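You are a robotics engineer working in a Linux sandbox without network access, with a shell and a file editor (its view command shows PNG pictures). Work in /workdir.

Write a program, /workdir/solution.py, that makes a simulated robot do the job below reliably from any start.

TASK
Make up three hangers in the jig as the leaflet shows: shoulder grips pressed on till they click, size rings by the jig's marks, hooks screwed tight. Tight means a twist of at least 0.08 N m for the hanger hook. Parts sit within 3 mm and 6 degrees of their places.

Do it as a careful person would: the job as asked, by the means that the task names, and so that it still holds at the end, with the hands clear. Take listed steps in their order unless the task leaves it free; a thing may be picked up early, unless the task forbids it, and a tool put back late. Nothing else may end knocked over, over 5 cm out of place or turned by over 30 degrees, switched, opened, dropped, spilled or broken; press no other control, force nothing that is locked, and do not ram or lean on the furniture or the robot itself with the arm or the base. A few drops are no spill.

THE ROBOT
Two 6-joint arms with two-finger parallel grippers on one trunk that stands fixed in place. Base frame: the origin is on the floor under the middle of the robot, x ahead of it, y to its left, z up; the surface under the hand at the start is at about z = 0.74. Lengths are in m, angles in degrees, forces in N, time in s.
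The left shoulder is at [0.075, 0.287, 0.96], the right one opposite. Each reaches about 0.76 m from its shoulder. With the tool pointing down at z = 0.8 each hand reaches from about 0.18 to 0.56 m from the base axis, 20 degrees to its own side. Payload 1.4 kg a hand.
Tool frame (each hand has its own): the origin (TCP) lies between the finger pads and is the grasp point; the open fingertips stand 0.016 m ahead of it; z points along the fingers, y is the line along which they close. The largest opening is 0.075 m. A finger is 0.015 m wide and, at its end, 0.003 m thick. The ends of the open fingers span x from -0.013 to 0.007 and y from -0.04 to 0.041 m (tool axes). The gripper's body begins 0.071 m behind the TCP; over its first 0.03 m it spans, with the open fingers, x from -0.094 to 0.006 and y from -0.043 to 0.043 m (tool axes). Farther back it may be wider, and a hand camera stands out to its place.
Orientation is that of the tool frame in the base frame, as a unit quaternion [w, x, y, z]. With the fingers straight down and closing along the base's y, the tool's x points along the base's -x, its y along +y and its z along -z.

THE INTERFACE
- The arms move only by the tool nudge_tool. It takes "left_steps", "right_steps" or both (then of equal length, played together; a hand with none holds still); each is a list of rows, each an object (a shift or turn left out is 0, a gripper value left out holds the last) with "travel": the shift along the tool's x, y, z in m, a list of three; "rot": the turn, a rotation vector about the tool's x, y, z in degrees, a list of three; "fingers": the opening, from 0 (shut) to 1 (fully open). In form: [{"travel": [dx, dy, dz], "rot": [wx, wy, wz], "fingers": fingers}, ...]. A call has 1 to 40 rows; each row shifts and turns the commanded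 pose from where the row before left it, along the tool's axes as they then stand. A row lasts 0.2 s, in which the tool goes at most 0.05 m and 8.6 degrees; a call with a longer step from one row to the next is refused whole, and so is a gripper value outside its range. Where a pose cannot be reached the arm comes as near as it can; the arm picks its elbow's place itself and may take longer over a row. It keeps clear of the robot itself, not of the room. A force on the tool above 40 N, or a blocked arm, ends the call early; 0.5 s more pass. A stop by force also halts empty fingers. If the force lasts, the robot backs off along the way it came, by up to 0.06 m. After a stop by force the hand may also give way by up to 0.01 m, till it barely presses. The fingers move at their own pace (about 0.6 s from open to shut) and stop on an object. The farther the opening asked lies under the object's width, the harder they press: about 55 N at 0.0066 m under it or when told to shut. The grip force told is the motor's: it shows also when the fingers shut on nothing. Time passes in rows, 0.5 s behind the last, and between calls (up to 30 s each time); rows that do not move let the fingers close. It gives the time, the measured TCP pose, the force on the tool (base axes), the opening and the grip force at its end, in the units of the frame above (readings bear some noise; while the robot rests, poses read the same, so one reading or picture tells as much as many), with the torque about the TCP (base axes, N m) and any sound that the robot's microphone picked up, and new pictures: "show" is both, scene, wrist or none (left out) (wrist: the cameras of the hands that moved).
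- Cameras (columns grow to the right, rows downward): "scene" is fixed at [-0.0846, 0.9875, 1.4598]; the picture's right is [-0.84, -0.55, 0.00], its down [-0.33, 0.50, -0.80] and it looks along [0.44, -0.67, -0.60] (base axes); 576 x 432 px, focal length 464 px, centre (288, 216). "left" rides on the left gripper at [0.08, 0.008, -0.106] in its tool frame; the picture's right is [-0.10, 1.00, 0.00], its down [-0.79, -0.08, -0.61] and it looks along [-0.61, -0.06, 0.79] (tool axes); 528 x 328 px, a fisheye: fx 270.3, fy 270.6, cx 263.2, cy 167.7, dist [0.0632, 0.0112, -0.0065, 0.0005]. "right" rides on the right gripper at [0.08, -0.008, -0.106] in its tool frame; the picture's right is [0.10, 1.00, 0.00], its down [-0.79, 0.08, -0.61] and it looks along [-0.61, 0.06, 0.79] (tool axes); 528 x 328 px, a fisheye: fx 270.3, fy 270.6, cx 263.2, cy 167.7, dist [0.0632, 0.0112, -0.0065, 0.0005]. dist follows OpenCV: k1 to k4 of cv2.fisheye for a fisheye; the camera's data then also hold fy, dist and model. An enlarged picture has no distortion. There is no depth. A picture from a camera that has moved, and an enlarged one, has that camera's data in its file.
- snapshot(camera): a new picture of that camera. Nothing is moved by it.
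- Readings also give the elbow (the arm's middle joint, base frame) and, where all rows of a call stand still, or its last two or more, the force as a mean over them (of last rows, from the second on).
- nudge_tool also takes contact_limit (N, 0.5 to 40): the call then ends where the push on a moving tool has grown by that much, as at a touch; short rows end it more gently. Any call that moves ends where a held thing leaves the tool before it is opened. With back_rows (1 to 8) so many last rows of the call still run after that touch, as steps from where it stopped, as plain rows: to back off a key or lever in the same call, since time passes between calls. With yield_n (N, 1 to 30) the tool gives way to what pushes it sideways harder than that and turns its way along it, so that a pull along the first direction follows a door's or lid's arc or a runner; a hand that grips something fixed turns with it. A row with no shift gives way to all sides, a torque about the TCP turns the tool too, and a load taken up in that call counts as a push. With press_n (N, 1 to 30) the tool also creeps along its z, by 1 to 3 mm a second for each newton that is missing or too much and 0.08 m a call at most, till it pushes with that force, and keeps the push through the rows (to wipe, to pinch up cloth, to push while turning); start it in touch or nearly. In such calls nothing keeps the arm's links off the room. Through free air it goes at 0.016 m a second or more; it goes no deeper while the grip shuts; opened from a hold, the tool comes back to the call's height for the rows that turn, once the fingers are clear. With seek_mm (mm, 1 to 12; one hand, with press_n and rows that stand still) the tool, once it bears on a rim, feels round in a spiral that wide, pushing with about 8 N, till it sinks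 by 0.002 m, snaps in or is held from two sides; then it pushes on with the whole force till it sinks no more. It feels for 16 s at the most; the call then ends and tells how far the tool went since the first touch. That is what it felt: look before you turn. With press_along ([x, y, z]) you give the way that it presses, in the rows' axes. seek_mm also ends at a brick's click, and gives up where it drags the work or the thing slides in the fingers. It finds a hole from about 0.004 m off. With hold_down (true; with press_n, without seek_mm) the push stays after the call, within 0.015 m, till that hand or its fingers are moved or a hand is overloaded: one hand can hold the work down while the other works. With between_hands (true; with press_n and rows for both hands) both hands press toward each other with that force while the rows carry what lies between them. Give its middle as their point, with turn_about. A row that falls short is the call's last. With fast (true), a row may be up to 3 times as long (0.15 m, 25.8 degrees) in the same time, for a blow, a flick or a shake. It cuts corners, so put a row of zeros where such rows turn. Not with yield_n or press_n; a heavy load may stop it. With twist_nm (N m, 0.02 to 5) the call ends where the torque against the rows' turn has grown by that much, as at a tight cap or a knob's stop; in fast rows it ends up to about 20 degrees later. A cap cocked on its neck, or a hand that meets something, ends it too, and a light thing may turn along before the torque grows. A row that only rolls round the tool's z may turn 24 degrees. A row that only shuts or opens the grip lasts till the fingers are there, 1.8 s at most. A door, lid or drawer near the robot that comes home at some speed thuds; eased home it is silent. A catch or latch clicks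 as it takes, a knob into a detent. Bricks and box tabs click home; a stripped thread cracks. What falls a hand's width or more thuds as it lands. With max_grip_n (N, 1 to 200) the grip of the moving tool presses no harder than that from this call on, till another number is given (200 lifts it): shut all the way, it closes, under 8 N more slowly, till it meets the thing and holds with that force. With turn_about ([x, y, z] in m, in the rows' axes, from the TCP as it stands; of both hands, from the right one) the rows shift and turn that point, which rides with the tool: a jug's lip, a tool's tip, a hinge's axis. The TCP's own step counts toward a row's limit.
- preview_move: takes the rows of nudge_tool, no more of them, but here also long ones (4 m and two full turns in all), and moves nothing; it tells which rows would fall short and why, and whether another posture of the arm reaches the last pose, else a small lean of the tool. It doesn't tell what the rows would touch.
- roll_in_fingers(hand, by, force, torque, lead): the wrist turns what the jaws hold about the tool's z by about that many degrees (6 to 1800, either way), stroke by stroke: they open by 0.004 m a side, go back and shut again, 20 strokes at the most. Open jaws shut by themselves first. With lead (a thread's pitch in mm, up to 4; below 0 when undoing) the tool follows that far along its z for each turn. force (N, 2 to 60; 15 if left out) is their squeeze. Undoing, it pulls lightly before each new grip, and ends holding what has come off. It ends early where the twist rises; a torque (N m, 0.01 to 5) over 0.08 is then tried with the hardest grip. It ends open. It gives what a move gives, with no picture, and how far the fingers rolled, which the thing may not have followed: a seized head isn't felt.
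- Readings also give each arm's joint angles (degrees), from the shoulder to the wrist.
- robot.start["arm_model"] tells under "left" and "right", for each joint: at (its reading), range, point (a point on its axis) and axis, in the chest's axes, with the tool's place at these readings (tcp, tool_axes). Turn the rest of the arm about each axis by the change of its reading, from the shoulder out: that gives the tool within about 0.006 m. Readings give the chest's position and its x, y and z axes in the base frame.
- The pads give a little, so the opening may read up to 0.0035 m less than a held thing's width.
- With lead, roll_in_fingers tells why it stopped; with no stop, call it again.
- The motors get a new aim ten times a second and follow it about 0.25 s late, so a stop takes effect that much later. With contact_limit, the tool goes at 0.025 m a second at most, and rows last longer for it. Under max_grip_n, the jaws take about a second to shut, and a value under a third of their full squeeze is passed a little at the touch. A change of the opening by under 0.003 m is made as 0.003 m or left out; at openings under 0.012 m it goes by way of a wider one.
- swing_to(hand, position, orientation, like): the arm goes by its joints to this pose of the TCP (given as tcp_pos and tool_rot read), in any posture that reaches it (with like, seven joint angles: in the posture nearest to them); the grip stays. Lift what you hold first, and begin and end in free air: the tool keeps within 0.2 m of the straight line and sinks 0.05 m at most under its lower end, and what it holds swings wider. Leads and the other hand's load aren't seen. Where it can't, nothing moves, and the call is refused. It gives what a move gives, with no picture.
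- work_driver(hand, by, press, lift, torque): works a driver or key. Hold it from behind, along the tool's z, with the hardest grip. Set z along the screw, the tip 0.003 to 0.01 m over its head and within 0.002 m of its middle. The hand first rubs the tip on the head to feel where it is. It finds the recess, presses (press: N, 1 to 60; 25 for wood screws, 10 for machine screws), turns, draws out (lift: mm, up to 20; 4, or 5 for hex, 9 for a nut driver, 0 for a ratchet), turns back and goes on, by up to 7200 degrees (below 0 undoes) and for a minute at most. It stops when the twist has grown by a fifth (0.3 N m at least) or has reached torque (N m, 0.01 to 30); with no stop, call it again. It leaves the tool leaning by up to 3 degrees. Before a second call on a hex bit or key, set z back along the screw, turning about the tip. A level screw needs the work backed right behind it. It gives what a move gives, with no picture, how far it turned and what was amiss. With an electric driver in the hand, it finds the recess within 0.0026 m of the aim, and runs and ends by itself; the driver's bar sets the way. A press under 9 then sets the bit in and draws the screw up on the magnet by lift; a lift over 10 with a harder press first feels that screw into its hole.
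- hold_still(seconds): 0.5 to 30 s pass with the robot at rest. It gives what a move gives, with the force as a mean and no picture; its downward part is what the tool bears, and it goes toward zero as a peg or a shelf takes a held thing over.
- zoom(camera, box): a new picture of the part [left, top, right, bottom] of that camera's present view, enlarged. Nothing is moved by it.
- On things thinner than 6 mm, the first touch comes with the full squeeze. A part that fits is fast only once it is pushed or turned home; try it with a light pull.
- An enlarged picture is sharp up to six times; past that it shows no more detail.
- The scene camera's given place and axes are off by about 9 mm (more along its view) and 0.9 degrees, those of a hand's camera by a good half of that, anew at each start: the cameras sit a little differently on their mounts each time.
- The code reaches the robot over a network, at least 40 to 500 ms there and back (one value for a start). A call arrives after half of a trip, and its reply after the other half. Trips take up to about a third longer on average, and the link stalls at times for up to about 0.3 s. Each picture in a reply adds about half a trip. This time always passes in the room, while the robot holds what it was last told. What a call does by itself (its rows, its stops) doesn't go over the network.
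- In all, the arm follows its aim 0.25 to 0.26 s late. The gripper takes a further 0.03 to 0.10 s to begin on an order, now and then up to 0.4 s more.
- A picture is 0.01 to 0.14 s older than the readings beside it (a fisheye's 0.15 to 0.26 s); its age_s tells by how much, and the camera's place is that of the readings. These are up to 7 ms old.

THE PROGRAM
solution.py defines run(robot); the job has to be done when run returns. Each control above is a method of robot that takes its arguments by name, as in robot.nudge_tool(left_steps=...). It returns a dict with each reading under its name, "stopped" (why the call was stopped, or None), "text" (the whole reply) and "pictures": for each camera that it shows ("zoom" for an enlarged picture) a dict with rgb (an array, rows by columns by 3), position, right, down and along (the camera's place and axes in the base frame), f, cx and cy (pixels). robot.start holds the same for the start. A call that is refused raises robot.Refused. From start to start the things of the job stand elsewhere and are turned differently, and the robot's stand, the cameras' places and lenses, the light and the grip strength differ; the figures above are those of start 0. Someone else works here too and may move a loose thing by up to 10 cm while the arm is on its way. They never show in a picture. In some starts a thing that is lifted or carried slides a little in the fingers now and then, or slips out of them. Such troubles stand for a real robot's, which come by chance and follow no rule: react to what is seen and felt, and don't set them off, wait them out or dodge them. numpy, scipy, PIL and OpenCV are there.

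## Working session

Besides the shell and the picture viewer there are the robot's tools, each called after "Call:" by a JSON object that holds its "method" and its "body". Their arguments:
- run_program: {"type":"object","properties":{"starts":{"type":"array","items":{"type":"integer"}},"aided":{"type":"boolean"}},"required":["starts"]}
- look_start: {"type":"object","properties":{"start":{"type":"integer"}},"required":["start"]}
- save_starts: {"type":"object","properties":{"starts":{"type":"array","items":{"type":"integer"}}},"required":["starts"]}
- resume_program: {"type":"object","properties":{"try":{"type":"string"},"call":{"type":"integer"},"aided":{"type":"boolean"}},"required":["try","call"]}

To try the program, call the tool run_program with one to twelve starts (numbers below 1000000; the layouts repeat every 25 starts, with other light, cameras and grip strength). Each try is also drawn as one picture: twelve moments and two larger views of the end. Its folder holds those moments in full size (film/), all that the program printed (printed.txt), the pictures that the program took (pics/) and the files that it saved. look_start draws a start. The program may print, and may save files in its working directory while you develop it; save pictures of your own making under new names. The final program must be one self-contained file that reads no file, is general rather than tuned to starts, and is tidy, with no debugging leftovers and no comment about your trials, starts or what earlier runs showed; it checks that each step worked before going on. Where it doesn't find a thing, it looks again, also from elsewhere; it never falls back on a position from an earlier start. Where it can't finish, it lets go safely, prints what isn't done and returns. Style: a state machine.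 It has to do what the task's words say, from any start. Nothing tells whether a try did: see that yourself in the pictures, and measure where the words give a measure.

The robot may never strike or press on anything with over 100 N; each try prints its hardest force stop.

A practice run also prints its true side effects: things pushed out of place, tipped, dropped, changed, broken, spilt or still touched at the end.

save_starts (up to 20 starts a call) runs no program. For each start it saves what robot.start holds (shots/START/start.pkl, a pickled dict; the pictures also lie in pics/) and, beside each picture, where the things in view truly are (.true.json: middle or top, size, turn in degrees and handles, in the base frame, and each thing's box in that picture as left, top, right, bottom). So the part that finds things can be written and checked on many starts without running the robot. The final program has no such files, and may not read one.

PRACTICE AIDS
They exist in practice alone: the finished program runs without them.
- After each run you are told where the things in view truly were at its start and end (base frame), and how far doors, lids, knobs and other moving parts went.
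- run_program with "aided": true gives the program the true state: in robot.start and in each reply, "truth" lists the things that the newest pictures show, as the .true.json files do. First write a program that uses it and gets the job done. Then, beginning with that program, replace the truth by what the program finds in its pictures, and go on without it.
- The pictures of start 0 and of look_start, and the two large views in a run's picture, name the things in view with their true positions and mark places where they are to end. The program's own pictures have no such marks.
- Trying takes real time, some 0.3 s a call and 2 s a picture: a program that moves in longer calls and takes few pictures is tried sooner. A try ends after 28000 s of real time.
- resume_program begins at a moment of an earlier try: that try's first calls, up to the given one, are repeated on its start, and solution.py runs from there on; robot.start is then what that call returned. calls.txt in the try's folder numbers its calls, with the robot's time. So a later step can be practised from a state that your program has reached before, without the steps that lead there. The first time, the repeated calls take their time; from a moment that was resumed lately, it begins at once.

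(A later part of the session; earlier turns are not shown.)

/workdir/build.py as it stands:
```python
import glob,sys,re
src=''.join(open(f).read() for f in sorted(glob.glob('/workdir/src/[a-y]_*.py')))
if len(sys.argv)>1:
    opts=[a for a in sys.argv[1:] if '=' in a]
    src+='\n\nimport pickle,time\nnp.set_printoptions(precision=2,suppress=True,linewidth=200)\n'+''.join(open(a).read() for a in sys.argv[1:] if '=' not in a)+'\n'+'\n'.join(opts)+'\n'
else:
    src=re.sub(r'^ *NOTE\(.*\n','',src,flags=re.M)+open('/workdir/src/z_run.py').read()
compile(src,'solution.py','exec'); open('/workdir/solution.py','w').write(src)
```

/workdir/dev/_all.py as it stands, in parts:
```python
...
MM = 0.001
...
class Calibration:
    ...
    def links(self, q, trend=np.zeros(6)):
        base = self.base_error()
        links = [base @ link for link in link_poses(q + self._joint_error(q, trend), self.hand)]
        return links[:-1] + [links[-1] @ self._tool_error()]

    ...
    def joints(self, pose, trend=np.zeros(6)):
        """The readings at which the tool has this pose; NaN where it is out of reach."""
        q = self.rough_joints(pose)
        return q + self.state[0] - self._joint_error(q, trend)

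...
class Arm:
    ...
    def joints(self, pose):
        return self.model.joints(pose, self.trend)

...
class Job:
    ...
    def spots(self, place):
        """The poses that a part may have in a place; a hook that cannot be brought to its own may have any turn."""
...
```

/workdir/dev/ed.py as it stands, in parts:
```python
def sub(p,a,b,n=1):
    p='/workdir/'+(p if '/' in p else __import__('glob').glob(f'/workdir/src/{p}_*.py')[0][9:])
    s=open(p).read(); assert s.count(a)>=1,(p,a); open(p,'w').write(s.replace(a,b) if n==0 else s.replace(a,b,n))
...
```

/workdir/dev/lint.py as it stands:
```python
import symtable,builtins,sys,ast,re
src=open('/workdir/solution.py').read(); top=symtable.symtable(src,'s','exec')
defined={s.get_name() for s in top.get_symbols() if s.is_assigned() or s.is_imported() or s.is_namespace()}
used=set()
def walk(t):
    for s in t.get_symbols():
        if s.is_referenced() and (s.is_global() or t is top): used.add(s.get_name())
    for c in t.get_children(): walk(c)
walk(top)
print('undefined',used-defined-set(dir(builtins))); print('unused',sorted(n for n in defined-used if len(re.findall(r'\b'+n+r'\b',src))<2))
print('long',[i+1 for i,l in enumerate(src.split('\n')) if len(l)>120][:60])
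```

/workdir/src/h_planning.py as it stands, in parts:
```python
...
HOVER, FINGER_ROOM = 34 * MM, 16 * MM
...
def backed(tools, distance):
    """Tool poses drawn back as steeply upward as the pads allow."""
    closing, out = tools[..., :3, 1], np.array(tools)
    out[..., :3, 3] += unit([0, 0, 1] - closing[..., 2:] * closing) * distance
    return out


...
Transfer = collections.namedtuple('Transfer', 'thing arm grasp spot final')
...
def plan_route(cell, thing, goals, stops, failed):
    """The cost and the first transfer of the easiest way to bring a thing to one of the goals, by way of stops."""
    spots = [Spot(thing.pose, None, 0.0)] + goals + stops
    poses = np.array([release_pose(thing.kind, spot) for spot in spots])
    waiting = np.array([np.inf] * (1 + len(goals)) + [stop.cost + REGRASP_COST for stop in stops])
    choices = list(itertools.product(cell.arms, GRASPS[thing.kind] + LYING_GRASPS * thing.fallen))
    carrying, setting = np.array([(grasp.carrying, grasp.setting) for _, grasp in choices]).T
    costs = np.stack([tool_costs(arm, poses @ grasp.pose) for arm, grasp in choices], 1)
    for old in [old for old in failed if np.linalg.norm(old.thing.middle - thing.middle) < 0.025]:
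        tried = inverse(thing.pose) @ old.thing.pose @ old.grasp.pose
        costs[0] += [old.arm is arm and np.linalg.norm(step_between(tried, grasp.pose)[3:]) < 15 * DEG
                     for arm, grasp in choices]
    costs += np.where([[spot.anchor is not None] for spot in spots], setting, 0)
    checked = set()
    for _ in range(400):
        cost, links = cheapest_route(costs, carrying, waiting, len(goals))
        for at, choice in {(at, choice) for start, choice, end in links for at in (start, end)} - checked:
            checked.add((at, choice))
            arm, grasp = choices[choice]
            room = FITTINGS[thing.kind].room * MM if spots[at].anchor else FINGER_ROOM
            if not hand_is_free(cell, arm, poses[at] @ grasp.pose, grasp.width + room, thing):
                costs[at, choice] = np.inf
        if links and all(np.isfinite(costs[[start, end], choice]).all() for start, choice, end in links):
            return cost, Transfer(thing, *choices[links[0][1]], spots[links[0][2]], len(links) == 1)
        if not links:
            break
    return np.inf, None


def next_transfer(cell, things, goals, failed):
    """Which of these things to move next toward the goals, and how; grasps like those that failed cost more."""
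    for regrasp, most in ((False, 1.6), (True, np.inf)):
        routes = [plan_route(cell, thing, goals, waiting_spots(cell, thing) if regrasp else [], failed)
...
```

```bash
cd /workdir && sed -i -E "s/^WAY_MARGIN, TRUNK_MARGIN = 22 \* MM, [0-9]+ \* MM/WAY_MARGIN, TRUNK_MARGIN = 22 * MM, 12 * MM/" src/g_cell.py; grep -n "hand_is_free\|failed" src/*.py; cat src/i_handling.py
```

```text
src/h_planning.py:190:def hand_is_free(cell, arm, tool, gap, thing, margin=2.5 * MM):
src/h_planning.py:214:def plan_route(cell, thing, goals, stops, failed):
src/h_planning.py:222:    for old in [old for old in failed if np.linalg.norm(old.thing.middle - thing.middle) < 0.025]:
src/h_planning.py:234:            if not hand_is_free(cell, arm, poses[at] @ grasp.pose, grasp.width + room, thing):
src/h_planning.py:243:def next_transfer(cell, things, goals, failed):
src/h_planning.py:244:    """Which of these things to move next toward the goals, and how; grasps like those that failed cost more."""
src/h_planning.py:246:        routes = [plan_route(cell, thing, goals, waiting_spots(cell, thing) if regrasp else [], failed)
src/h_planning.py:252:        _, transfer = plan_route(cell, thing, tipping_spots(cell, thing), spots_as_held(cell, thing), failed)
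src/h_planning.py:263:        if hand_is_free(cell, arm, raised(tools[k], 2 * MM), arm.gap, thing, 0.0):
src/i_handling.py:177:        if all(hand_is_free(cell, arm, pressing_pose(top, azimuth, t)[0], 0.0, grip) for t in (tilt, tilt + more)):
src/i_handling.py:253:        if all(hand_is_free(cell, arm, tool, LOOP_GAP, hook) for tool in tools):
src/j_job.py:36:        self.transfer, self.failed, self.last_seen = None, [], []
src/j_job.py:50:        self.failed += [self.transfer] * (state in (State.PICK, State.DELIVER))
src/j_job.py:188:        self.transfer = next_transfer(cell, askew or loose, self.spots(place), self.failed)
src/j_job.py:198:        hopeless = sum(old is self.transfer for old in self.failed) >= 2
src/j_job.py:205:        self.failed, self.setbacks = [old for old in self.failed if old.thing is not thing], self.setbacks + 1


# ---------------------------------------------------------------- taking and putting

def take(cell, arm, thing, grasp):
    """Comes down on a thing by sight, grips it and lifts it."""
    cell.park(cell.other(arm))
    arm.fingers(grasp.width + FINGER_ROOM)
    cell.travel(arm, arm.joints(backed(thing.pose @ grasp.pose, HOVER + 0.02 * (thing.kind == 'hook'))))
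    for doubt, height in ((6, 14 * MM), (2, 5 * MM), (1, 0.0)):
        if not sight(cell, arm, thing, doubt, doubt, focus(thing, thing.pose @ grasp.pose)):
            raise Trouble(f'the {thing.kind} is not where it was', thing)
        arm.glide(backed(thing.pose @ grasp.pose, height))
        arm.relax()
    arm.settle(thing.pose @ grasp.pose, np.ones(6))
    if thing.fallen:
        arm.lower(np.zeros(3), arm.tool[2, 3] - 2 * MM)
    off_centre = step_between(thing.pose @ grasp.pose, arm.tool)
    arm.fingers(0)
    arm.rest()
    NOTE('gripped', arm, thing, off_centre)
    if abs(arm.gap - grasp.width + 1.3 * MM) > min(2.4 * MM, grasp.width / 3):
        raise Trouble(f'the fingers did not get the {thing.kind}', thing)
    arm.load, arm.held_gap, thing.askew = thing, arm.gap, False
    arm.hold = inverse(grasp.pose @ from_step(off_centre * [1, 0, 1, 0, 1, 0]))
    arm.glide(raised(arm.tool, HOVER))
    arm.relax()
    sight_load(cell, arm)


def let_go(arm, room=FINGER_ROOM):
    """Opens the fingers and draws them clear."""
    arm.load = None
    arm.fingers(arm.gap + room)
    arm.glide(backed(arm.tool, HOVER), 0.25)
    arm.relax()


def hover_at(cell, arm, pose):
    """Brings the load down to a pose in the air, with looks at jig and load; tells whether the load was seen."""
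    cell.park(cell.other(arm))
    for height in (17.5 * MM, 0.5 * MM):
        cell.travel(arm, arm.joints(raised(pose @ inverse(arm.hold), height)))
        register(cell, arm)
        seen = sight_load(cell, arm)
    return seen


def put_down(cell, arm, spot):
    """Sets the load on the table."""
    thing = arm.load
    hover_at(cell, arm, raised(spot.pose, 10.5 * MM))
    tool, point = spot.pose @ inverse(arm.hold), carry(arm.hold, thing.shape.middle)
    arm.line_up(tool, np.array([2, 2, 1, 0.7, 0.7, 2]), point)
    arm.lower(point, carry(tool, point)[2] - 3 * MM)
    landed, thing.pose = thing.pose, shift(z=TABLE) @ thing.stance
    thing.slide_to(landed)
    let_go(arm)
    if not sight(cell, arm, thing, 3, 3, focus(thing, tool)):
        raise Trouble(f'the {thing.kind} did not stay where it was put', thing)


def eyes_on(cell, arm, point):
    """This arm, and the other one too if it can bring its camera to see a point from the side."""
    helper, own_ray = cell.other(arm), point - (arm.tool @ arm.camera)[:3, 3]
    if not cell.move_to_side_view(helper, point + np.array([[0, 0, 2], [0, 0, 8]]) * MM, own_ray):
        return [arm]
    register(cell, helper)
    return [arm, helper]


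def height_over(thing, pose):
    """How high (mm) a thing stands over a pose; endless if it is beside it."""
    guided = np.array([0, 0, COMB_HEIGHT * (thing.kind == 'bar')])
    offset = carry(inverse(pose) @ thing.pose, guided) - guided
    return offset[2] / MM if np.linalg.norm(offset[:2]) < 3.5 * MM else np.inf


def seen_height(cell, arm, thing, spot):
    """How high (mm) the camera, from where it is, shows a part over its spot; endless if it is not seen there."""
    pose = thing.pose
    try:
        turn = rz(heading(spot.pose[:3, :3].T @ pose[:3, 0]))
        home = sight_at_spot(cell, [arm], thing, spot, turn, (0.7, 0.7, 2, 1, 1, 5))
        NOTE('depth', thing, home)
        return height_over(thing, home)
    except Unseen:
        return np.inf
    finally:
        thing.pose = pose


def check_seat(thing, spot, home):
    """Marks a part that stands too high in its spot, as that was seen, or a grip that stands askew."""
    tilt = angle_between(thing.pose[:3, 2], home[:3, 2]) * (thing.kind == 'grip')
    if height_over(thing, home) > FITTINGS[thing.kind].rest + 3.5 or tilt > 4:
        thing.pose, thing.askew = spot.pose @ inverse(home) @ thing.pose, True
        raise Trouble(f'the {thing.kind} does not sit right in its spot')


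def aim_load(cell, eyes, spot):
    """Lines the load up by sight, so that lowering brings it to the entry of its spot. Gives the spot as seen."""
    arm, fitting = eyes[0], FITTINGS[eyes[0].load.kind]
    for attempt in range(4):
        home = sight_at_spot(cell, eyes, arm.load, spot)
        goal, point = raised(home, fitting.entry * MM) @ inverse(arm.hold), arm.hold[:3, 3]
        NOTE('miss', arm, goal, point)
        if attempt and (abs(arm.landing_miss(goal, point) / fitting.tolerance) < 1.5).all():
            break
        arm.line_up(goal, np.array(fitting.tolerance), point, (fitting.hover - fitting.entry) * MM)
    return home


def lower_in(cell, eyes, spot):
    """Lowers the load into its spot and tells whether it went in; if not, it is lifted out again."""
    arm, thing, fitting = eyes[0], eyes[0].load, FITTINGS[eyes[0].load.kind]
    home = aim_load(cell, eyes, spot)
    for depth in (fitting.depth, fitting.depth - 2):
        if thing.kind == 'bar':
            arm.lower(arm.hold[:3, 3], min(thing.pose[2, 3], home[2, 3] + (fitting.entry - 4) * MM))
            arm.glide(raised(home, depth * MM) @ inverse(arm.hold), 0.2)
            arm.relax()
        else:
            arm.lower(arm.hold[:3, 3], home[2, 3] + depth * MM)
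        home = sight_at_spot(cell, eyes, thing, spot)
        NOTE('depth', thing, home)
        if height_over(thing, home) < fitting.limit:
            return True
        if height_over(thing, home) > fitting.entry + 4:
            break
    arm.glide(raised(arm.tool, home[2, 3] + (fitting.hover + 1.5) * MM - thing.pose[2, 3]), 0.25)
    arm.relax()
    return False


def set_on(cell, arm, spot):
    """Sets the load on the thing that takes it, watched from two sides, and lets go."""
    thing, fitting = arm.load, FITTINGS[arm.load.kind]
    entry = raised(spot.pose, fitting.entry * MM)
    if not hover_at(cell, arm, raised(spot.pose, fitting.hover * MM)):
        raise Trouble(f'the {thing.kind} does not sit well in the fingers')
    eyes = eyes_on(cell, arm, entry[:3, 3] + [0, 0, COMB_HEIGHT * (thing.kind == 'bar')])
    if not any(lower_in(cell, eyes, spot) for _ in range(3)):
        raise Trouble(f'the {thing.kind} does not go on')
    offset = rz(heading(spot.pose[:3, :3].T @ thing.pose[:3, 0])) @ shift(z=fitting.rest * MM)
    let_go(arm, fitting.room * MM)
    home = sight_at_spot(cell, eyes, thing, spot, offset, (1, 1, 3, 2, 2, 2))
    NOTE('depth', thing, home)
    check_seat(thing, spot, home)


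# ---------------------------------------------------------------- pressing a grip on

PRESS_FORCES, LASTING_DEFLECTION = (4, 8, 17, 21), 5.0


def pressing_pose(top, azimuth, tilt):
    """The tool pose that touches a grip's top, and the fingertip point that does so."""
    tool = aimed(azimuth, tilt)
    tip = FINGER_TIP[carry(tool, FINGER_TIP)[:, 2].argmin()]
    return shift(*(top - carry(tool, tip))) @ tool, tip


def plan_pressing(cell, grip, top):
    """The arm, azimuth and tilt with which the soft joints give least, and the hand is free even if it tilts on."""
    choices, costs = [], []
    for arm, turn, tilt in itertools.product(cell.arms, range(-60, 61, 20), range(-10, 61, 4)):
        azimuth = heading(top - arm_base(arm.hand)) + turn
        tool, tip = pressing_pose(top, azimuth, tilt)
        cost = tool_costs(arm, tool) + (tilt / 60) ** 2 + 0.3 * arm.parked
        if np.isfinite(cost):
            give = abs(arm.deflection(arm.joints(tool), DOWNWARD * PRESS_FORCES[-1], tip)).max()
            choices.append((arm, azimuth, tilt))
            costs.append((cost + (give / 12) ** 2) * cell.random.uniform(1, 1.1))
    for more, k in itertools.product((8, 0), cheapest(np.array(costs), 150)):
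        arm, azimuth, tilt = choices[k]
        if all(hand_is_free(cell, arm, pressing_pose(top, azimuth, t)[0], 0.0, grip) for t in (tilt, tilt + more)):
            return arm, (azimuth, tilt)
    raise Trouble('no arm can press on the grip')


def push_till_click(arm, tip):
    """Pushes down harder and harder by aiming beyond the posture, easing off after each push."""
    for newtons in PRESS_FORCES:
        push = arm.deflection(arm.q, DOWNWARD * newtons, tip)
        eased = push * min(1, LASTING_DEFLECTION / abs(push).max())
        arm.drive([arm.q + push] * 4 + [arm.q + eased] * 2)
        NOTE('press', arm, newtons, push, tip)
        if arm.heard:
            break


def press(cell, grip, spot):
    """Presses on a grip that stands in its notch with the shut fingertips. Gives the arm used."""
    top, standing = np.array([0, 0, GRIP_HEIGHT]), shift(z=FITTINGS['grip'].rest * MM)
    arm, way = plan_pressing(cell, grip, carry(spot.pose @ standing, top))
    cell.park(cell.other(arm))
    arm.fingers(0)
    cell.travel(arm, arm.joints(raised(pressing_pose(carry(spot.pose @ standing, top), *way)[0], 25 * MM)))
    register(cell, arm)
    home = sight_at_spot(cell, [arm], grip, spot, standing, (1, 1, 2, 2, 2, 2))
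    NOTE('home', grip, home)
    check_seat(grip, spot, home)
    tool, tip = pressing_pose(carry(grip.pose, top), *way)
    arm.glide(raised(tool, 11 * MM))
    arm.line_up(tool, np.array([0.7, 1, 1, 3, 3, 3]), tip)
    arm.heard = ''
    arm.lower(tip, carry(tool, tip)[2] - 4 * MM)
    with contextlib.suppress(Trouble):
        push_till_click(arm, tip)
    if arm.synced:
        arm.relax()
    else:
        arm.sync(1.5)
    arm.glide(raised(arm.tool, HOVER))
    arm.relax()
    return arm


def press_home(cell, grip, spot):
    """Presses a grip till it clicks; one that stays silent through three presses must be seen to be home already."""
    for _ in range(3):
        arm = press(cell, grip, spot)
        if arm.heard:
            return
    if seen_height(cell, arm, grip, spot) > 0.7:
        raise Trouble('the grip did not click home')


# ---------------------------------------------------------------- screwing a hook on

STROKE, SHORTEST_STROKE, MOST_STROKES, PINCH_FORCE = 180, 35, 20, 15
LOOP_TOP, LOOP_GAP, CENTRING_GAP = np.array([0, 0, LOOP_HEIGHT + LOOP_RADIUS]), 24 * MM, 4.5 * MM


def screwing_pose(apex, ahead, turn):
    """The tool pose with this way of the fingers that pinches the top of a loop which has this heading."""
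    closing, pose = unit(np.cross(ahead, rz(turn)[:3, 0])), shift(*apex)
    pose[:3, :3] = np.c_[np.cross(closing, ahead), closing, ahead]
    return pose @ shift(*-PAD)


def plan_screwing(cell, hook, apex):
    """The arm, the most upright way of its fingers, and the heading at which its strokes end."""
    choices, costs = [], []
    for arm, turn, tilt, end in itertools.product(cell.arms, range(-40, 41, 20), range(0, 66, 5), (62, 72, 82)):
        azimuth = heading(apex - arm_base(arm.hand)) + turn
        ahead, turns = aimed(azimuth, tilt)[:3, 2], azimuth + end + np.linspace(0, STROKE + SHORTEST_STROKE, 9)
        tools = np.array([screwing_pose(apex, ahead, turn) for turn in turns])
        choices.append((arm, ahead, turns[0], tools))
        costs.append(strain(arm.model.rough_joints(tools)).max() + (tilt / 35) ** 2)
    for arm, ahead, end, tools in [choices[k] for k in cheapest(np.array(costs), 60)]:
        if all(hand_is_free(cell, arm, tool, LOOP_GAP, hook) for tool in tools):
            return arm, ahead, end
    raise Trouble('no arm can turn the hook')


def arc(arm, apex, ahead, first, last):
    """The postures in which the fingers go round from one heading of the loop to another."""
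    turns = np.linspace(first, last, 2 + int(abs(last - first) / 10))
    return [arm.joints(screwing_pose(apex, ahead, turn)) for turn in turns]


def stroke(arm, apex, ahead, start, end):
    """Pinches the loop and turns it, the harder the more the pads slant, till it pries them apart or they slide off.

    Gives the angle through which they held it, and whether they were pried apart.
    """
    swept, force = 0.0, 0.0
    with contextlib.suppress(SlidOff):
        for first, last in itertools.pairwise(np.linspace(start, end, 2 + int((start - end) / 24))):
            wanted = PINCH_FORCE / (1 - screwing_pose(apex, ahead, (first + last) / 2)[2, 1] ** 2)
            if abs(wanted - force) > 0.2 * wanted:
                arm.fingers(0, wanted)
                arm.rest()
                force = wanted
            arm.move(arc(arm, apex, ahead, first, last)[1:], 0.8, slack=9)
            NOTE('turned', arm, last - end, force)
            if arm.gap < 1.5 * MM:
                break
            swept = start - last
            if arm.gap > 8 * MM:
                return swept, True
    return swept, False


class HookWork:
    """A hand that works on a hook on its stud, and between two goes waits where its camera sees the hook."""

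    def __init__(self, cell, hook, spot):
        self.cell, self.hook, self.spot = cell, hook, spot._replace(pose=shift(*spot.pose[:3, 3]))
        self.offset = shift(z=np.clip(hook.pose[2, 3] - spot.pose[2, 3], 0, 4 * MM)) @ rz(heading(hook.pose[:3, 0]))
        self.apex = carry(self.spot.pose @ self.offset, LOOP_TOP)
        self.arm, self.ahead, self.end = plan_screwing(cell, hook, self.apex)
        self.back, self.middle = self.ahead * (0.025 + LOOP_RADIUS * (1 + self.ahead[2])), self.end + STROKE / 2

    def come(self):
        self.cell.park(self.cell.other(self.arm))
        self.arm.fingers(LOOP_GAP)
        self.cell.travel(self.arm, self.arm.joints(screwing_pose(self.apex - self.back, self.ahead, self.middle)))
        self.look()

    def look(self, swept=0.0):
        """Finds the hook after a turn of up to so much. Gives its spot as seen, its height (mm) and how it turned."""
        register(self.cell, self.arm)
        home = sight_at_spot(self.cell, [self.arm], self.hook, self.spot, self.offset @ rz(-swept),
                             (0.7, 0.7, 1.5, 1, 1, 20), np.arange(20, min(swept + 10, 90), 20))
        NOTE('depth', self.hook, home)
        height, turn = height_over(self.hook, home), heading(self.hook.pose[:3, 0])
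        if height > 8:
            raise Trouble('the hook is off its stud')
        followed = wrap(heading(self.offset[:3, 0]) - turn - swept / 2) + swept / 2
        self.offset = shift(z=np.clip(height, 0, 4) * MM) @ rz(turn)
        return home, height, followed

    def reach(self, apex):
        """Brings the open fingers about the top of the loop. Gives the heading that they have there."""
        start = self.end + SHORTEST_STROKE + (heading(self.offset[:3, 0]) - self.end - SHORTEST_STROKE) % STROKE
        self.apex, tool = apex, screwing_pose(apex, self.ahead, start)
        self.arm.move(arc(self.arm, apex - self.back, self.ahead, self.middle, start))
        self.arm.glide(tool)
        self.arm.settle(tool, np.array([1, 1, 1.5, 2, 2, 2]), PAD, 5)
        return start

    def withdraw(self, turn):
        """Opens the fingers, which have this heading, and takes them back to where they wait."""
        self.arm.relax()
        self.arm.fingers(LOOP_GAP)
        self.arm.glide(screwing_pose(self.apex - self.back, self.ahead, turn))
        self.arm.move(arc(self.arm, self.apex - self.back, self.ahead, turn, self.middle))
        self.arm.relax()

    def screw_tight(self):
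        """Turns the hook by half turns, till it is down and no longer follows the fingers."""
        for _ in range(MOST_STROKES):
            start = self.reach(carry(self.spot.pose @ self.offset, LOOP_TOP) - [0, 0, MM])
            swept, pried = stroke(self.arm, self.apex, self.ahead, start, self.end)
            self.withdraw(start - swept)
            _, height, followed = self.look(swept)
            if height < 2.2 and swept and (pried or followed < min(12, swept - 25)):
                return
        raise Trouble('the hook does not get tight')

    def straighten(self):
        """Stands the hanger upright, which the twist may leave leaning in its slot, between nearly shut fingers."""
        upright, lean = carry(self.spot.pose, LOOP_TOP), np.zeros(3)
        for _ in range(3):
            start = self.reach(upright - 0.3 * lean)
            with contextlib.suppress(SlidOff):
                self.arm.fingers(CENTRING_GAP)
                self.arm.rest()
            NOTE('centred', round(self.arm.gap / MM, 1))
            self.withdraw(start)
            lean = (carry(self.look()[0], LOOP_TOP) - upright) * [1, 1, 0]
            NOTE('lean', (lean / MM).round(1))
            if np.linalg.norm(lean) < 3.5 * MM:
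                break
```

```bash
cd /workdir && cat src/z_run.py
```

```text
def run(robot):
    Job(robot).work(State.WAKE)
```

```bash
cd /workdir/dev && cat > e_crowd.py <<'E'
from ed import *
sub('h','''def hand_is_free(cell, arm, tool, gap, thing, margin=2.5 * MM):
    postures = [arm.model.joints(backed(tool, height)) for height in (2.5 * MM, HOVER)]
    return np.isfinite(postures).all() and all(cell.rooms(arm, q, gap, [thing], True).min() > margin for q in postures)
''','''def crowding(cell, arm, tool, gap, thing, margin=2.5 * MM):
    """The cost of working at a tool pose close to the trunk; infinite where the hand is not free."""
    postures = [arm.model.joints(backed(tool, height)) for height in (2.5 * MM, HOVER)]
    if not np.isfinite(postures).all():
        return np.inf
    rooms = np.min([cell.rooms(arm, q, gap, [thing], True) for q in postures], 0)
    return 4 * max(0, 1 - rooms[0] / (11 * MM)) if rooms.min() > margin else np.inf


def hand_is_free(*work):
    return np.isfinite(crowding(*work))
''')
sub('h','''        for at, choice in {(at, choice) for start, choice, end in links for at in (start, end)} - checked:
            checked.add((at, choice))
''','''        if not links:
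            break
        unchecked = {(at, choice) for start, choice, end in links for at in (start, end)} - checked
        if not unchecked:
            return cost, Transfer(thing, *choices[links[0][1]], spots[links[0][2]], len(links) == 1)
        checked |= unchecked
        for at, choice in unchecked:
''')
sub('h','''            if not hand_is_free(cell, arm, poses[at] @ grasp.pose, grasp.width + room, thing):
                costs[at, choice] = np.inf
        if links and all(np.isfinite(costs[[start, end], choice]).all() for start, choice, end in links):
            return cost, Transfer(thing, *choices[links[0][1]], spots[links[0][2]], len(links) == 1)
        if not links:
            break
''','''            costs[at, choice] += crowding(cell, arm, poses[at] @ grasp.pose, grasp.width + room, thing)
''')
E
python3 e_crowd.py && cd .. && sed -n 186,250p src/h_planning.py && python3 build.py dev/h.py && cd dev && time timeout 500 python3 t_near.py
```

```text
    costs = np.maximum(*(strain(arm.model.rough_joints(backed(tools, height))) for height in (0, HOVER)))
    return np.where(heights.min(-1) > TABLE, costs, np.inf)


def crowding(cell, arm, tool, gap, thing, margin=2.5 * MM):
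    """The cost of working at a tool pose close to the trunk; infinite where the hand is not free."""
    postures = [arm.model.joints(backed(tool, height)) for height in (2.5 * MM, HOVER)]
    if not np.isfinite(postures).all():
        return np.inf
    rooms = np.min([cell.rooms(arm, q, gap, [thing], True) for q in postures], 0)
    return 4 * max(0, 1 - rooms[0] / (11 * MM)) if rooms.min() > margin else np.inf


def hand_is_free(*work):
    return np.isfinite(crowding(*work))


def cheapest_route(costs, carrying, waiting, goal_count):
    """The best chain of up to three (pose, grasp, pose) links from the first pose to one of the next `goal_count`."""
    at_pose, steps, best = np.r_[0.0, np.full(len(costs) - 1, np.inf)], [], (np.inf, [])
    for _ in range(3):
        taking = at_pose[:, None] + costs
        leaving = taking.min(0) + carrying + costs
        ending = leaving[1:1 + goal_count]
        steps.append((taking.argmin(0), leaving.argmin(1)))
        if ending.min() < best[0]:
            goal, grasp = np.unravel_index(ending.argmin(), ending.shape)
            links = [(steps[-1][0][grasp], grasp, goal + 1)]
            for origins, grasps in steps[-2::-1]:
                grasp = grasps[links[0][0]]
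                links.insert(0, (origins[grasp], grasp, links[0][0]))
            best = (ending.min(), links)
        at_pose = leaving.min(1) + waiting
    return best


def plan_route(cell, thing, goals, stops, failed):
    """The cost and the first transfer of the easiest way to bring a thing to one of the goals, by way of stops."""
    spots = [Spot(thing.pose, None, 0.0)] + goals + stops
    poses = np.array([release_pose(thing.kind, spot) for spot in spots])
    waiting = np.array([np.inf] * (1 + len(goals)) + [stop.cost + REGRASP_COST for stop in stops])
    choices = list(itertools.product(cell.arms, GRASPS[thing.kind] + LYING_GRASPS * thing.fallen))
    carrying, setting = np.array([(grasp.carrying, grasp.setting) for _, grasp in choices]).T
    costs = np.stack([tool_costs(arm, poses @ grasp.pose) for arm, grasp in choices], 1)
    for old in [old for old in failed if np.linalg.norm(old.thing.middle - thing.middle) < 0.025]:
        tried = inverse(thing.pose) @ old.thing.pose @ old.grasp.pose
        costs[0] += [old.arm is arm and np.linalg.norm(step_between(tried, grasp.pose)[3:]) < 15 * DEG
                     for arm, grasp in choices]
    costs += np.where([[spot.anchor is not None] for spot in spots], setting, 0)
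    checked = set()
    for _ in range(400):
        cost, links = cheapest_route(costs, carrying, waiting, len(goals))
        if not links:
            break
        unchecked = {(at, choice) for start, choice, end in links for at in (start, end)} - checked
        if not unchecked:
            return cost, Transfer(thing, *choices[links[0][1]], spots[links[0][2]], len(links) == 1)
        checked |= unchecked
        for at, choice in unchecked:
            arm, grasp = choices[choice]
            room = FITTINGS[thing.kind].room * MM if spots[at].anchor else FINGER_ROOM
            costs[at, choice] += crowding(cell, arm, poses[at] @ grasp.pose, grasp.width + room, thing)
    return np.inf, None


    g.206 .3 -83    g.206 .3 7      g.21 .165 243   g.195 .3 90     g.195 .3 0      g.195 .14 45    g.195 .22 90    g.195 .38 120   r.207 -.157 0   r.19 -.3 0      r.195 .3 0      
102 lr w32 t19 l16  lr w20 t16 l12  lF w32 t20 l0   --              lr w20 t24 l22  lF w20 t20 l0   --              lr w20 t24 l22  lF w20 t18 l0   --              lr w20 t16 l16  
105 lr w32 t13 l9   lF w20 t2 l0    lF w32 t2 l0    lr w32 t19 l16  lr w20 t16 l12  rr w20 t20 l0   lr w32 t17 l16  lF w32 t14 l0   lF w20 t18 l0   --              lF w20 t18 l0   
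106 lr w32 t13 l9   lr w20 t16 l12  lF w32 t14 l0   lr w32 t17 l16  lr w20 t24 l22  lF w20 t20 l0   lr w32 t17 l16  lr w32 t19 l16  lF w20 t18 l0   rr w20 t16 l16  lF w20 t18 l0   
108 lr w32 t13 l9   lr w20 t16 l12  lF w32 t14 l0   lr w32 t17 l16  lr w20 t24 l22  lF w20 t20 l0   lr w32 t17 l16  lr w32 t19 l16  lF w20 t18 l0   rr w20 t16 l16  lF w20 t18 l0   
110 lr w32 t19 l16  lr w20 t16 l12  lF w32 t20 l0   lr w32 t17 l16  lr w20 t24 l22  lF w20 t20 l0   lr w32 t17 l16  lr w32 t19 l16  lF w20 t18 l0   rr w20 t16 l16  lF w20 t18 l0   
111 lr w32 t13 l9   lr w20 t16 l12  lF w32 t20 l0   lr w32 t17 l16  lr w20 t24 l22  lF w20 t14 l0   lr w32 t17 l16  lr w32 t19 l16  lF w20 t9 l0    rr w20 t18 l0   lr w20 t16 l16  
113 lr w32 t13 l9   rF w20 t46 l0   lF w32 t8 l0    lr w32 t19 l16  lr w20 t13 l12  rr w20 t20 l0   lr w32 t17 l16  lr w32 t13 l9   lF w20 t18 l0   rr w20 t16 l16  lF w20 t18 l0   
118 lF w32 t2 l0    lF w20 t2 l0    lF w32 t8 l0    rF w32 t46 l0   rF w20 t46 l0   lF w20 t20 l0   rF w32 t22 l0   lF w32 t14 l0   lF w20 t18 l0   rr w20 t18 l0   lF w20 t18 l0   
120 rF w32 t40 l0   lF w20 t2 l0    lF w32 t8 l0    lr w32 t10 l9   rF w20 t46 l0   lF w20 t20 l0   lr w32 t19 l16  lF w32 t14 l0   lF w20 t18 l0   rr w20 t18 l0   lF w20 t18 l0   
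126 lr w32 t13 l9   rF w20 t46 l0   lF w32 t8 l0    lr w32 t19 l16  lr w20 t16 l12  rr w20 t20 l0   lr w32 t19 l16  lr w32 t13 l9   lF w20 t18 l0   rr w20 t16 l16  lF w20 t18 l0   
real	2m1.711s
user	3m38.355s
sys	0m8.239s
```

```bash
cd /workdir && cat src/j_job.py
```

```text
# ---------------------------------------------------------------- the job

State = enum.Enum('State', 'WAKE LOCATE SURVEY READ_MARKS CHOOSE PICK DELIVER FASTEN INSPECT '
                           'RECOVER GIVE_UP FINISH DONE')
# Per kind, in the leaflet's order: the height of its place over the bar's feet, its turns, and its places along a bar.
# A hook gets tight after whole turns, so it is set on as the leaflet shows it: along the bar, open to the left.
SEATS = {'bar': (0.0, (0, 180), [0.0]),
         'grip': (GRIP_SEAT, (0, 180), [NOTCH_MIDDLE, -NOTCH_MIDDLE]),
         'ring': (BAR_HEIGHT, range(0, 360, 20), [0.0]),
         'hook': (STUD_HEIGHT - THREAD_DEPTH, [90], [0.0])}
JIG_LOOKOUTS = [(0.49, 0.2), (0.42, 0.25), (0.6, 0.15), (0.52, -0.1), (0.52, 0.45)]
OVERVIEWS = [(-0.05, -0.38), (-0.14, -0.12), (-0.05, 0.38), (-0.15, 0.1), (0.08, -0.3), (-0.15, -0.5), (-0.15, 0.3),
             (0.08, 0.5), (0.08, -0.52), (0.08, 0.28), (-0.15, 0.55), (0.1, 0.0)]
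MOST_SETBACKS, MOST_INSPECTIONS = 12, 2


class Place:
    """Where one part of a hanger is to end, and how far that has got."""

    def __init__(self, kind, slot, along):
        self.kind, self.slot, self.along, self.thing, self.done = kind, slot, along, None, False

    def __str__(self):
        side = f'{"left" if self.along > 0 else "right"} ' if self.along else ''
        return f'the {side}{self.kind} of the {("near", "middle", "far")[self.slot]} hanger'


class Job:
    """The state machine: each state is a method that does its work and returns the next state."""

    def __init__(self, robot):
        self.cell, self.marks, self.tied = Cell(robot), None, []
        self.places = [Place(kind, slot, along) for kind in SEATS for slot in (2, 1, 0) for along in SEATS[kind][2]]
        self.transfer, self.failed, self.last_seen = None, [], []
        self.setbacks, self.inspections = 0, 0

    def work(self, state):
        while state is not State.DONE:
            NOTE('state', self, state)
            try:
                state = getattr(self, state.name.lower())()
            except (Trouble, self.cell.robot.Refused) as trouble:
                state = self.after_trouble(state, trouble)

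    def after_trouble(self, state, trouble):
        print(f'{state.name}: {trouble}')
        self.setbacks += 2 if state is State.FASTEN else 1
        self.failed += [self.transfer] * (state in (State.PICK, State.DELIVER))
        self.forget(getattr(trouble, 'lost', None))
        if state in (State.GIVE_UP, State.FINISH):
            return State.FINISH if state is State.GIVE_UP else State.DONE
        return State.RECOVER if self.setbacks < MOST_SETBACKS else State.GIVE_UP

    def forget(self, lost):
        """Drops a thing from what is known; a hook missing from the holder puts all of the holder in doubt."""
        if lost is None:
            return
        gone = [lost]
        for holder in self.cell.of_kind('holder'):
            hooks = [part_at(self.cell, 'hook', foot) for foot in peg_feet(holder)]
            gone += [holder, *hooks] * (lost in hooks)
        self.cell.things = [thing for thing in self.cell.things if thing not in gone]
        self.last_seen = [lost.middle[:2]]
        for place in self.places:
            if place.thing is lost:
                place.thing, place.done = None, False

    @property
    def place(self):
        """The place that is being worked on."""
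        return next((place for place in self.places if not place.done), None)

    def spots(self, place):
        """The poses that a part may have in a place; a hook that cannot be brought to its own may have any turn."""
        height, turns, _ = SEATS[place.kind]
        if place.kind == 'hook' and self.setbacks > MOST_SETBACKS - 5:
            turns = turns[0] + np.arange(0, 360, 15)
        pose = self.cell.jig.pose @ shift(SLOTS[place.slot], place.along, REST_HEIGHT + height)
        bar = next(other.thing for other in self.places if other.slot == place.slot)
        return [Spot(pose @ rz(turn), self.cell.jig if place.kind == 'bar' else bar, 0.0) for turn in turns]

    def spot_taken(self, place):
        return min(self.spots(place), key=lambda spot: angle_between(spot.pose[:3, 0], place.thing.pose[:3, 0]))

    def colour(self, place):
        return self.marks[place.slot] if place.kind == 'ring' else KINDS[place.kind].colours[0]

    def missing(self):
        return [kind for kind in ('holder', *SEATS) if lacks(self.cell, kind)]

    def wake(self):
        """Finds each camera's place on its hand, and takes the arms out of the way."""
        for arm in self.cell.arms:
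            arm.sync()
            found = arm.find_camera(arm.lens)
            arm.move([PARKED])
            arm.relax()
            if not (found or arm.find_camera(arm.look())):
                print(f'the {arm.hand} camera does not show its fingers well')
        return State.CHOOSE

    def locate(self):
        """Finds the jig, and the leaflet behind it, with each arm's camera."""
        cell = self.cell
        for arm in [arm for arm in cell.arms if arm not in self.tied]:
            points = ([cell.jig.middle[:2]] if cell.jig else []) + JIG_LOOKOUTS
            if not any(cell.move_to_vantage(arm, np.r_[point, TABLE], 0.44, 30) and look_for_jig(cell, arm)
                       for point in points):
                raise Trouble(f'the {arm.hand} camera does not find the jig')
            look_for_leaflet(cell, arm)
            self.tied.append(arm)
        return State.CHOOSE

    def sweep(self, kinds):
        """Looks over the table from one place after another, till all things of these kinds are known."""
        cell = self.cell
        for point in self.last_seen + [cell.jig.middle[:2] + offset for offset in OVERVIEWS]:
            if not set(kinds) & set(self.missing()):
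                break
            point = np.r_[point + cell.random.normal(0, 0.01 * self.setbacks, 2), TABLE]
            arm = cell.eye_on(point, 0.34, 15)
            if arm:
                register(cell, arm)
                look_for_parts(cell, arm, kinds, bool(self.last_seen))

    def views_of(self, kind, point, steep, turns):
        """While a kind is missing, brings one camera after another to see a point, and yields its arm."""
        for turn, arm in itertools.product(turns, self.cell.by_nearness(point)):
            if kind in self.missing() and self.cell.move_to_vantage(arm, point, 0.26, steep, turn):
                yield arm

    def survey(self):
        """Looks for what is missing: on the table, on the holder, and in the place that is being worked on."""
        cell, place = self.cell, self.place
        self.sweep(['holder', 'bar', 'ring', 'grip'])
        for holder in cell.of_kind('holder'):
            for arm in self.views_of('hook', holder.middle + [0, 0, 0.04], 50, (0, 45, -45)):
                sight(cell, arm, holder, 3, 3)
                for foot in sorted(peg_feet(holder), key=lambda foot: np.linalg.norm(foot[:3, 3] - arm.tool[:3, 3])):
                    look_at_spot(cell, arm, Thing('hook', foot))
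        if self.last_seen and place:
            pose = raised(self.spots(place)[0].pose, FITTINGS[place.kind].rest * MM)
            guess = Thing(place.kind, pose, self.colour(place))
            for arm in self.views_of(place.kind, guess.middle, 40, (0, 40)):
                register(cell, arm)
                look_at_spot(cell, arm, guess)
        self.sweep(['hook'])
        if self.missing():
            raise Trouble(f'not all are found: {", ".join(self.missing())}')
        return State.CHOOSE

    def read_marks(self):
        """Reads which colour the jig marks for each slot; the close looks also tie both arms to the jig."""
        cell, patches = self.cell, collections.defaultdict(list)
        for arm, look in itertools.product(cell.arms, ((0.3, 55, 25), (0.27, 20, -25), (0.25, 65, -15))):
            if cell.move_to_vantage(arm, cell.jig.middle, *look) and register(cell, arm):
                for colour, places in mark_patches(arm.look(cell.jig.middle, 0.13), cell.screens(), cell.jig).items():
                    patches[colour] += places.tolist()
        NOTE('marks', patches)
        across = {colour: np.median(places) for colour, places in patches.items() if len(places) > 100}
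        if len(across) < len(SLOTS) or np.diff(sorted(across.values())).min() < 0.04:
            raise Trouble('the marks of the jig are not clear')
        self.marks = sorted(across, key=across.get)
        return State.CHOOSE

    def choose(self):
        """Decides what comes next, by what is known and what is done."""
        cell, place = self.cell, self.place
        if len(self.tied) < len(cell.arms):
            return State.LOCATE
        if any(arm.load for arm in cell.arms):
            return State.DELIVER
        if self.missing():
            return State.SURVEY
        if self.marks is None:
            return State.READ_MARKS
        if place is None:
            return State.INSPECT
        there = place.thing or part_at(cell, place.kind, self.spots(place)[0].pose)
        place.thing = there if there and not there.askew else None
        if place.thing:
            return State.FASTEN
        loose = [thing for thing in cell.of_kind(place.kind)
                 if thing.colour == self.colour(place) and all(other.thing is not thing for other in self.places)]
        askew = [thing for thing in loose if thing.askew]
        self.transfer = next_transfer(cell, askew or loose, self.spots(place), self.failed)
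        return State.PICK

    def pick(self):
        take(self.cell, self.transfer.arm, self.transfer.thing, self.transfer.grasp)
        return State.DELIVER

    def deliver(self):
        """Brings the load to its place, or to where it waits for another grasp."""
        cell, (thing, arm, _, stop, final) = self.cell, self.transfer
        hopeless = sum(old is self.transfer for old in self.failed) >= 2
        spot = None if hopeless else spot_for_load(cell, arm, self.spots(self.place) if final else [stop])
        if spot and final:
            set_on(cell, arm, spot)
            self.place.thing = thing
            return State.FASTEN
        self.lay_down(arm, spot)
        self.failed, self.setbacks = [old for old in self.failed if old.thing is not thing], self.setbacks + 1
        return State.CHOOSE if self.setbacks < MOST_SETBACKS else State.GIVE_UP

    def lay_down(self, arm, spot=None, searches=(waiting_spots, spots_as_held)):
        for search in searches:
            spot = spot or spot_for_load(self.cell, arm, search(self.cell, arm.load))
        if spot is None:
            raise Trouble(f'there is no spot for the {arm.load.kind}')
        (set_on if spot.anchor else put_down)(self.cell, arm, spot)

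    def fasten(self):
        """Presses a grip home or screws a hook tight; bars and rings are done once they sit."""
        place, spot = self.place, self.spot_taken(self.place)
        if place.kind == 'hook':
            work = HookWork(self.cell, place.thing, spot)
            work.come()
            work.screw_tight()
            work.straighten()
        else:
            if place.kind == 'grip':
                press_home(self.cell, place.thing, spot)
            place.thing.pose = spot.pose
        place.done, self.setbacks = True, 0
        return State.CHOOSE

    def inspect(self):
        """Looks the hangers over from several sides; a part that is not seen in its place is taken up again."""
        cell, unseen, middle = self.cell, self.places, self.cell.jig.middle + [0, 0, 0.06]
        for arm, look in itertools.product(cell.by_nearness(middle), ((0.3, 35, 0), (0.3, 40, 45), (0.3, 40, -45))):
            if unseen and cell.move_to_vantage(arm, middle, *look) and register(cell, arm):
                unseen = [place for place in unseen
                          if seen_height(cell, arm, place.thing, self.spot_taken(place)) > 2.5]
        self.inspections += 1
        for place in unseen:
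            print(f'INSPECT: {place} is not seen in its place')
            place.done = False
            self.forget(place.thing if place.kind in ('bar', 'ring') else None)
        return State.CHOOSE if unseen and self.inspections < MOST_INSPECTIONS else State.FINISH

    def recover(self):
        """Gets the hands out of touch, whatever they were doing."""
        for arm in self.cell.arms:
            arm.rest()
            if not arm.synced:
                arm.sync()
            if not arm.parked:
                if not arm.load:
                    arm.fingers(arm.gap + 10 * MM)
                arm.move([lifted(arm, arm.q, HOVER)], 0.3)
                arm.relax()
            if arm.load:
                sight_load(self.cell, arm)
        return State.CHOOSE

    def give_up(self):
        """Lets go safely of what the hands hold."""
        self.recover()
        for arm in self.cell.arms:
            if arm.load:
                self.lay_down(arm, searches=[spots_as_held])
        return State.FINISH

    def finish(self):
        """Tells what is not done, and takes the hands away."""
        undone = [str(place) for place in self.places if not place.done]
        undone += [f'the turn of {place}' for place in self.places if place.done and place.kind == 'hook' and
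                   angle_between(place.thing.pose[:3, 0], self.spots(place)[0].pose[:3, 0]) > 7]
        print('Not done: ' + ', '.join(undone) if undone else 'All three hangers are made up.')
        for arm in self.cell.arms:
            self.cell.park(arm)
        return State.DONE
```

```bash
cd /workdir && python3 build.py && python3 dev/lint.py; rm -rf src_v10; cp -r src src_v10; cp solution.py dev/final_v10.py; wc -l solution.py; grep -c NOTE solution.py
```

```text
undefined set()
unused ['run']
long []
2443 solution.py
0
```

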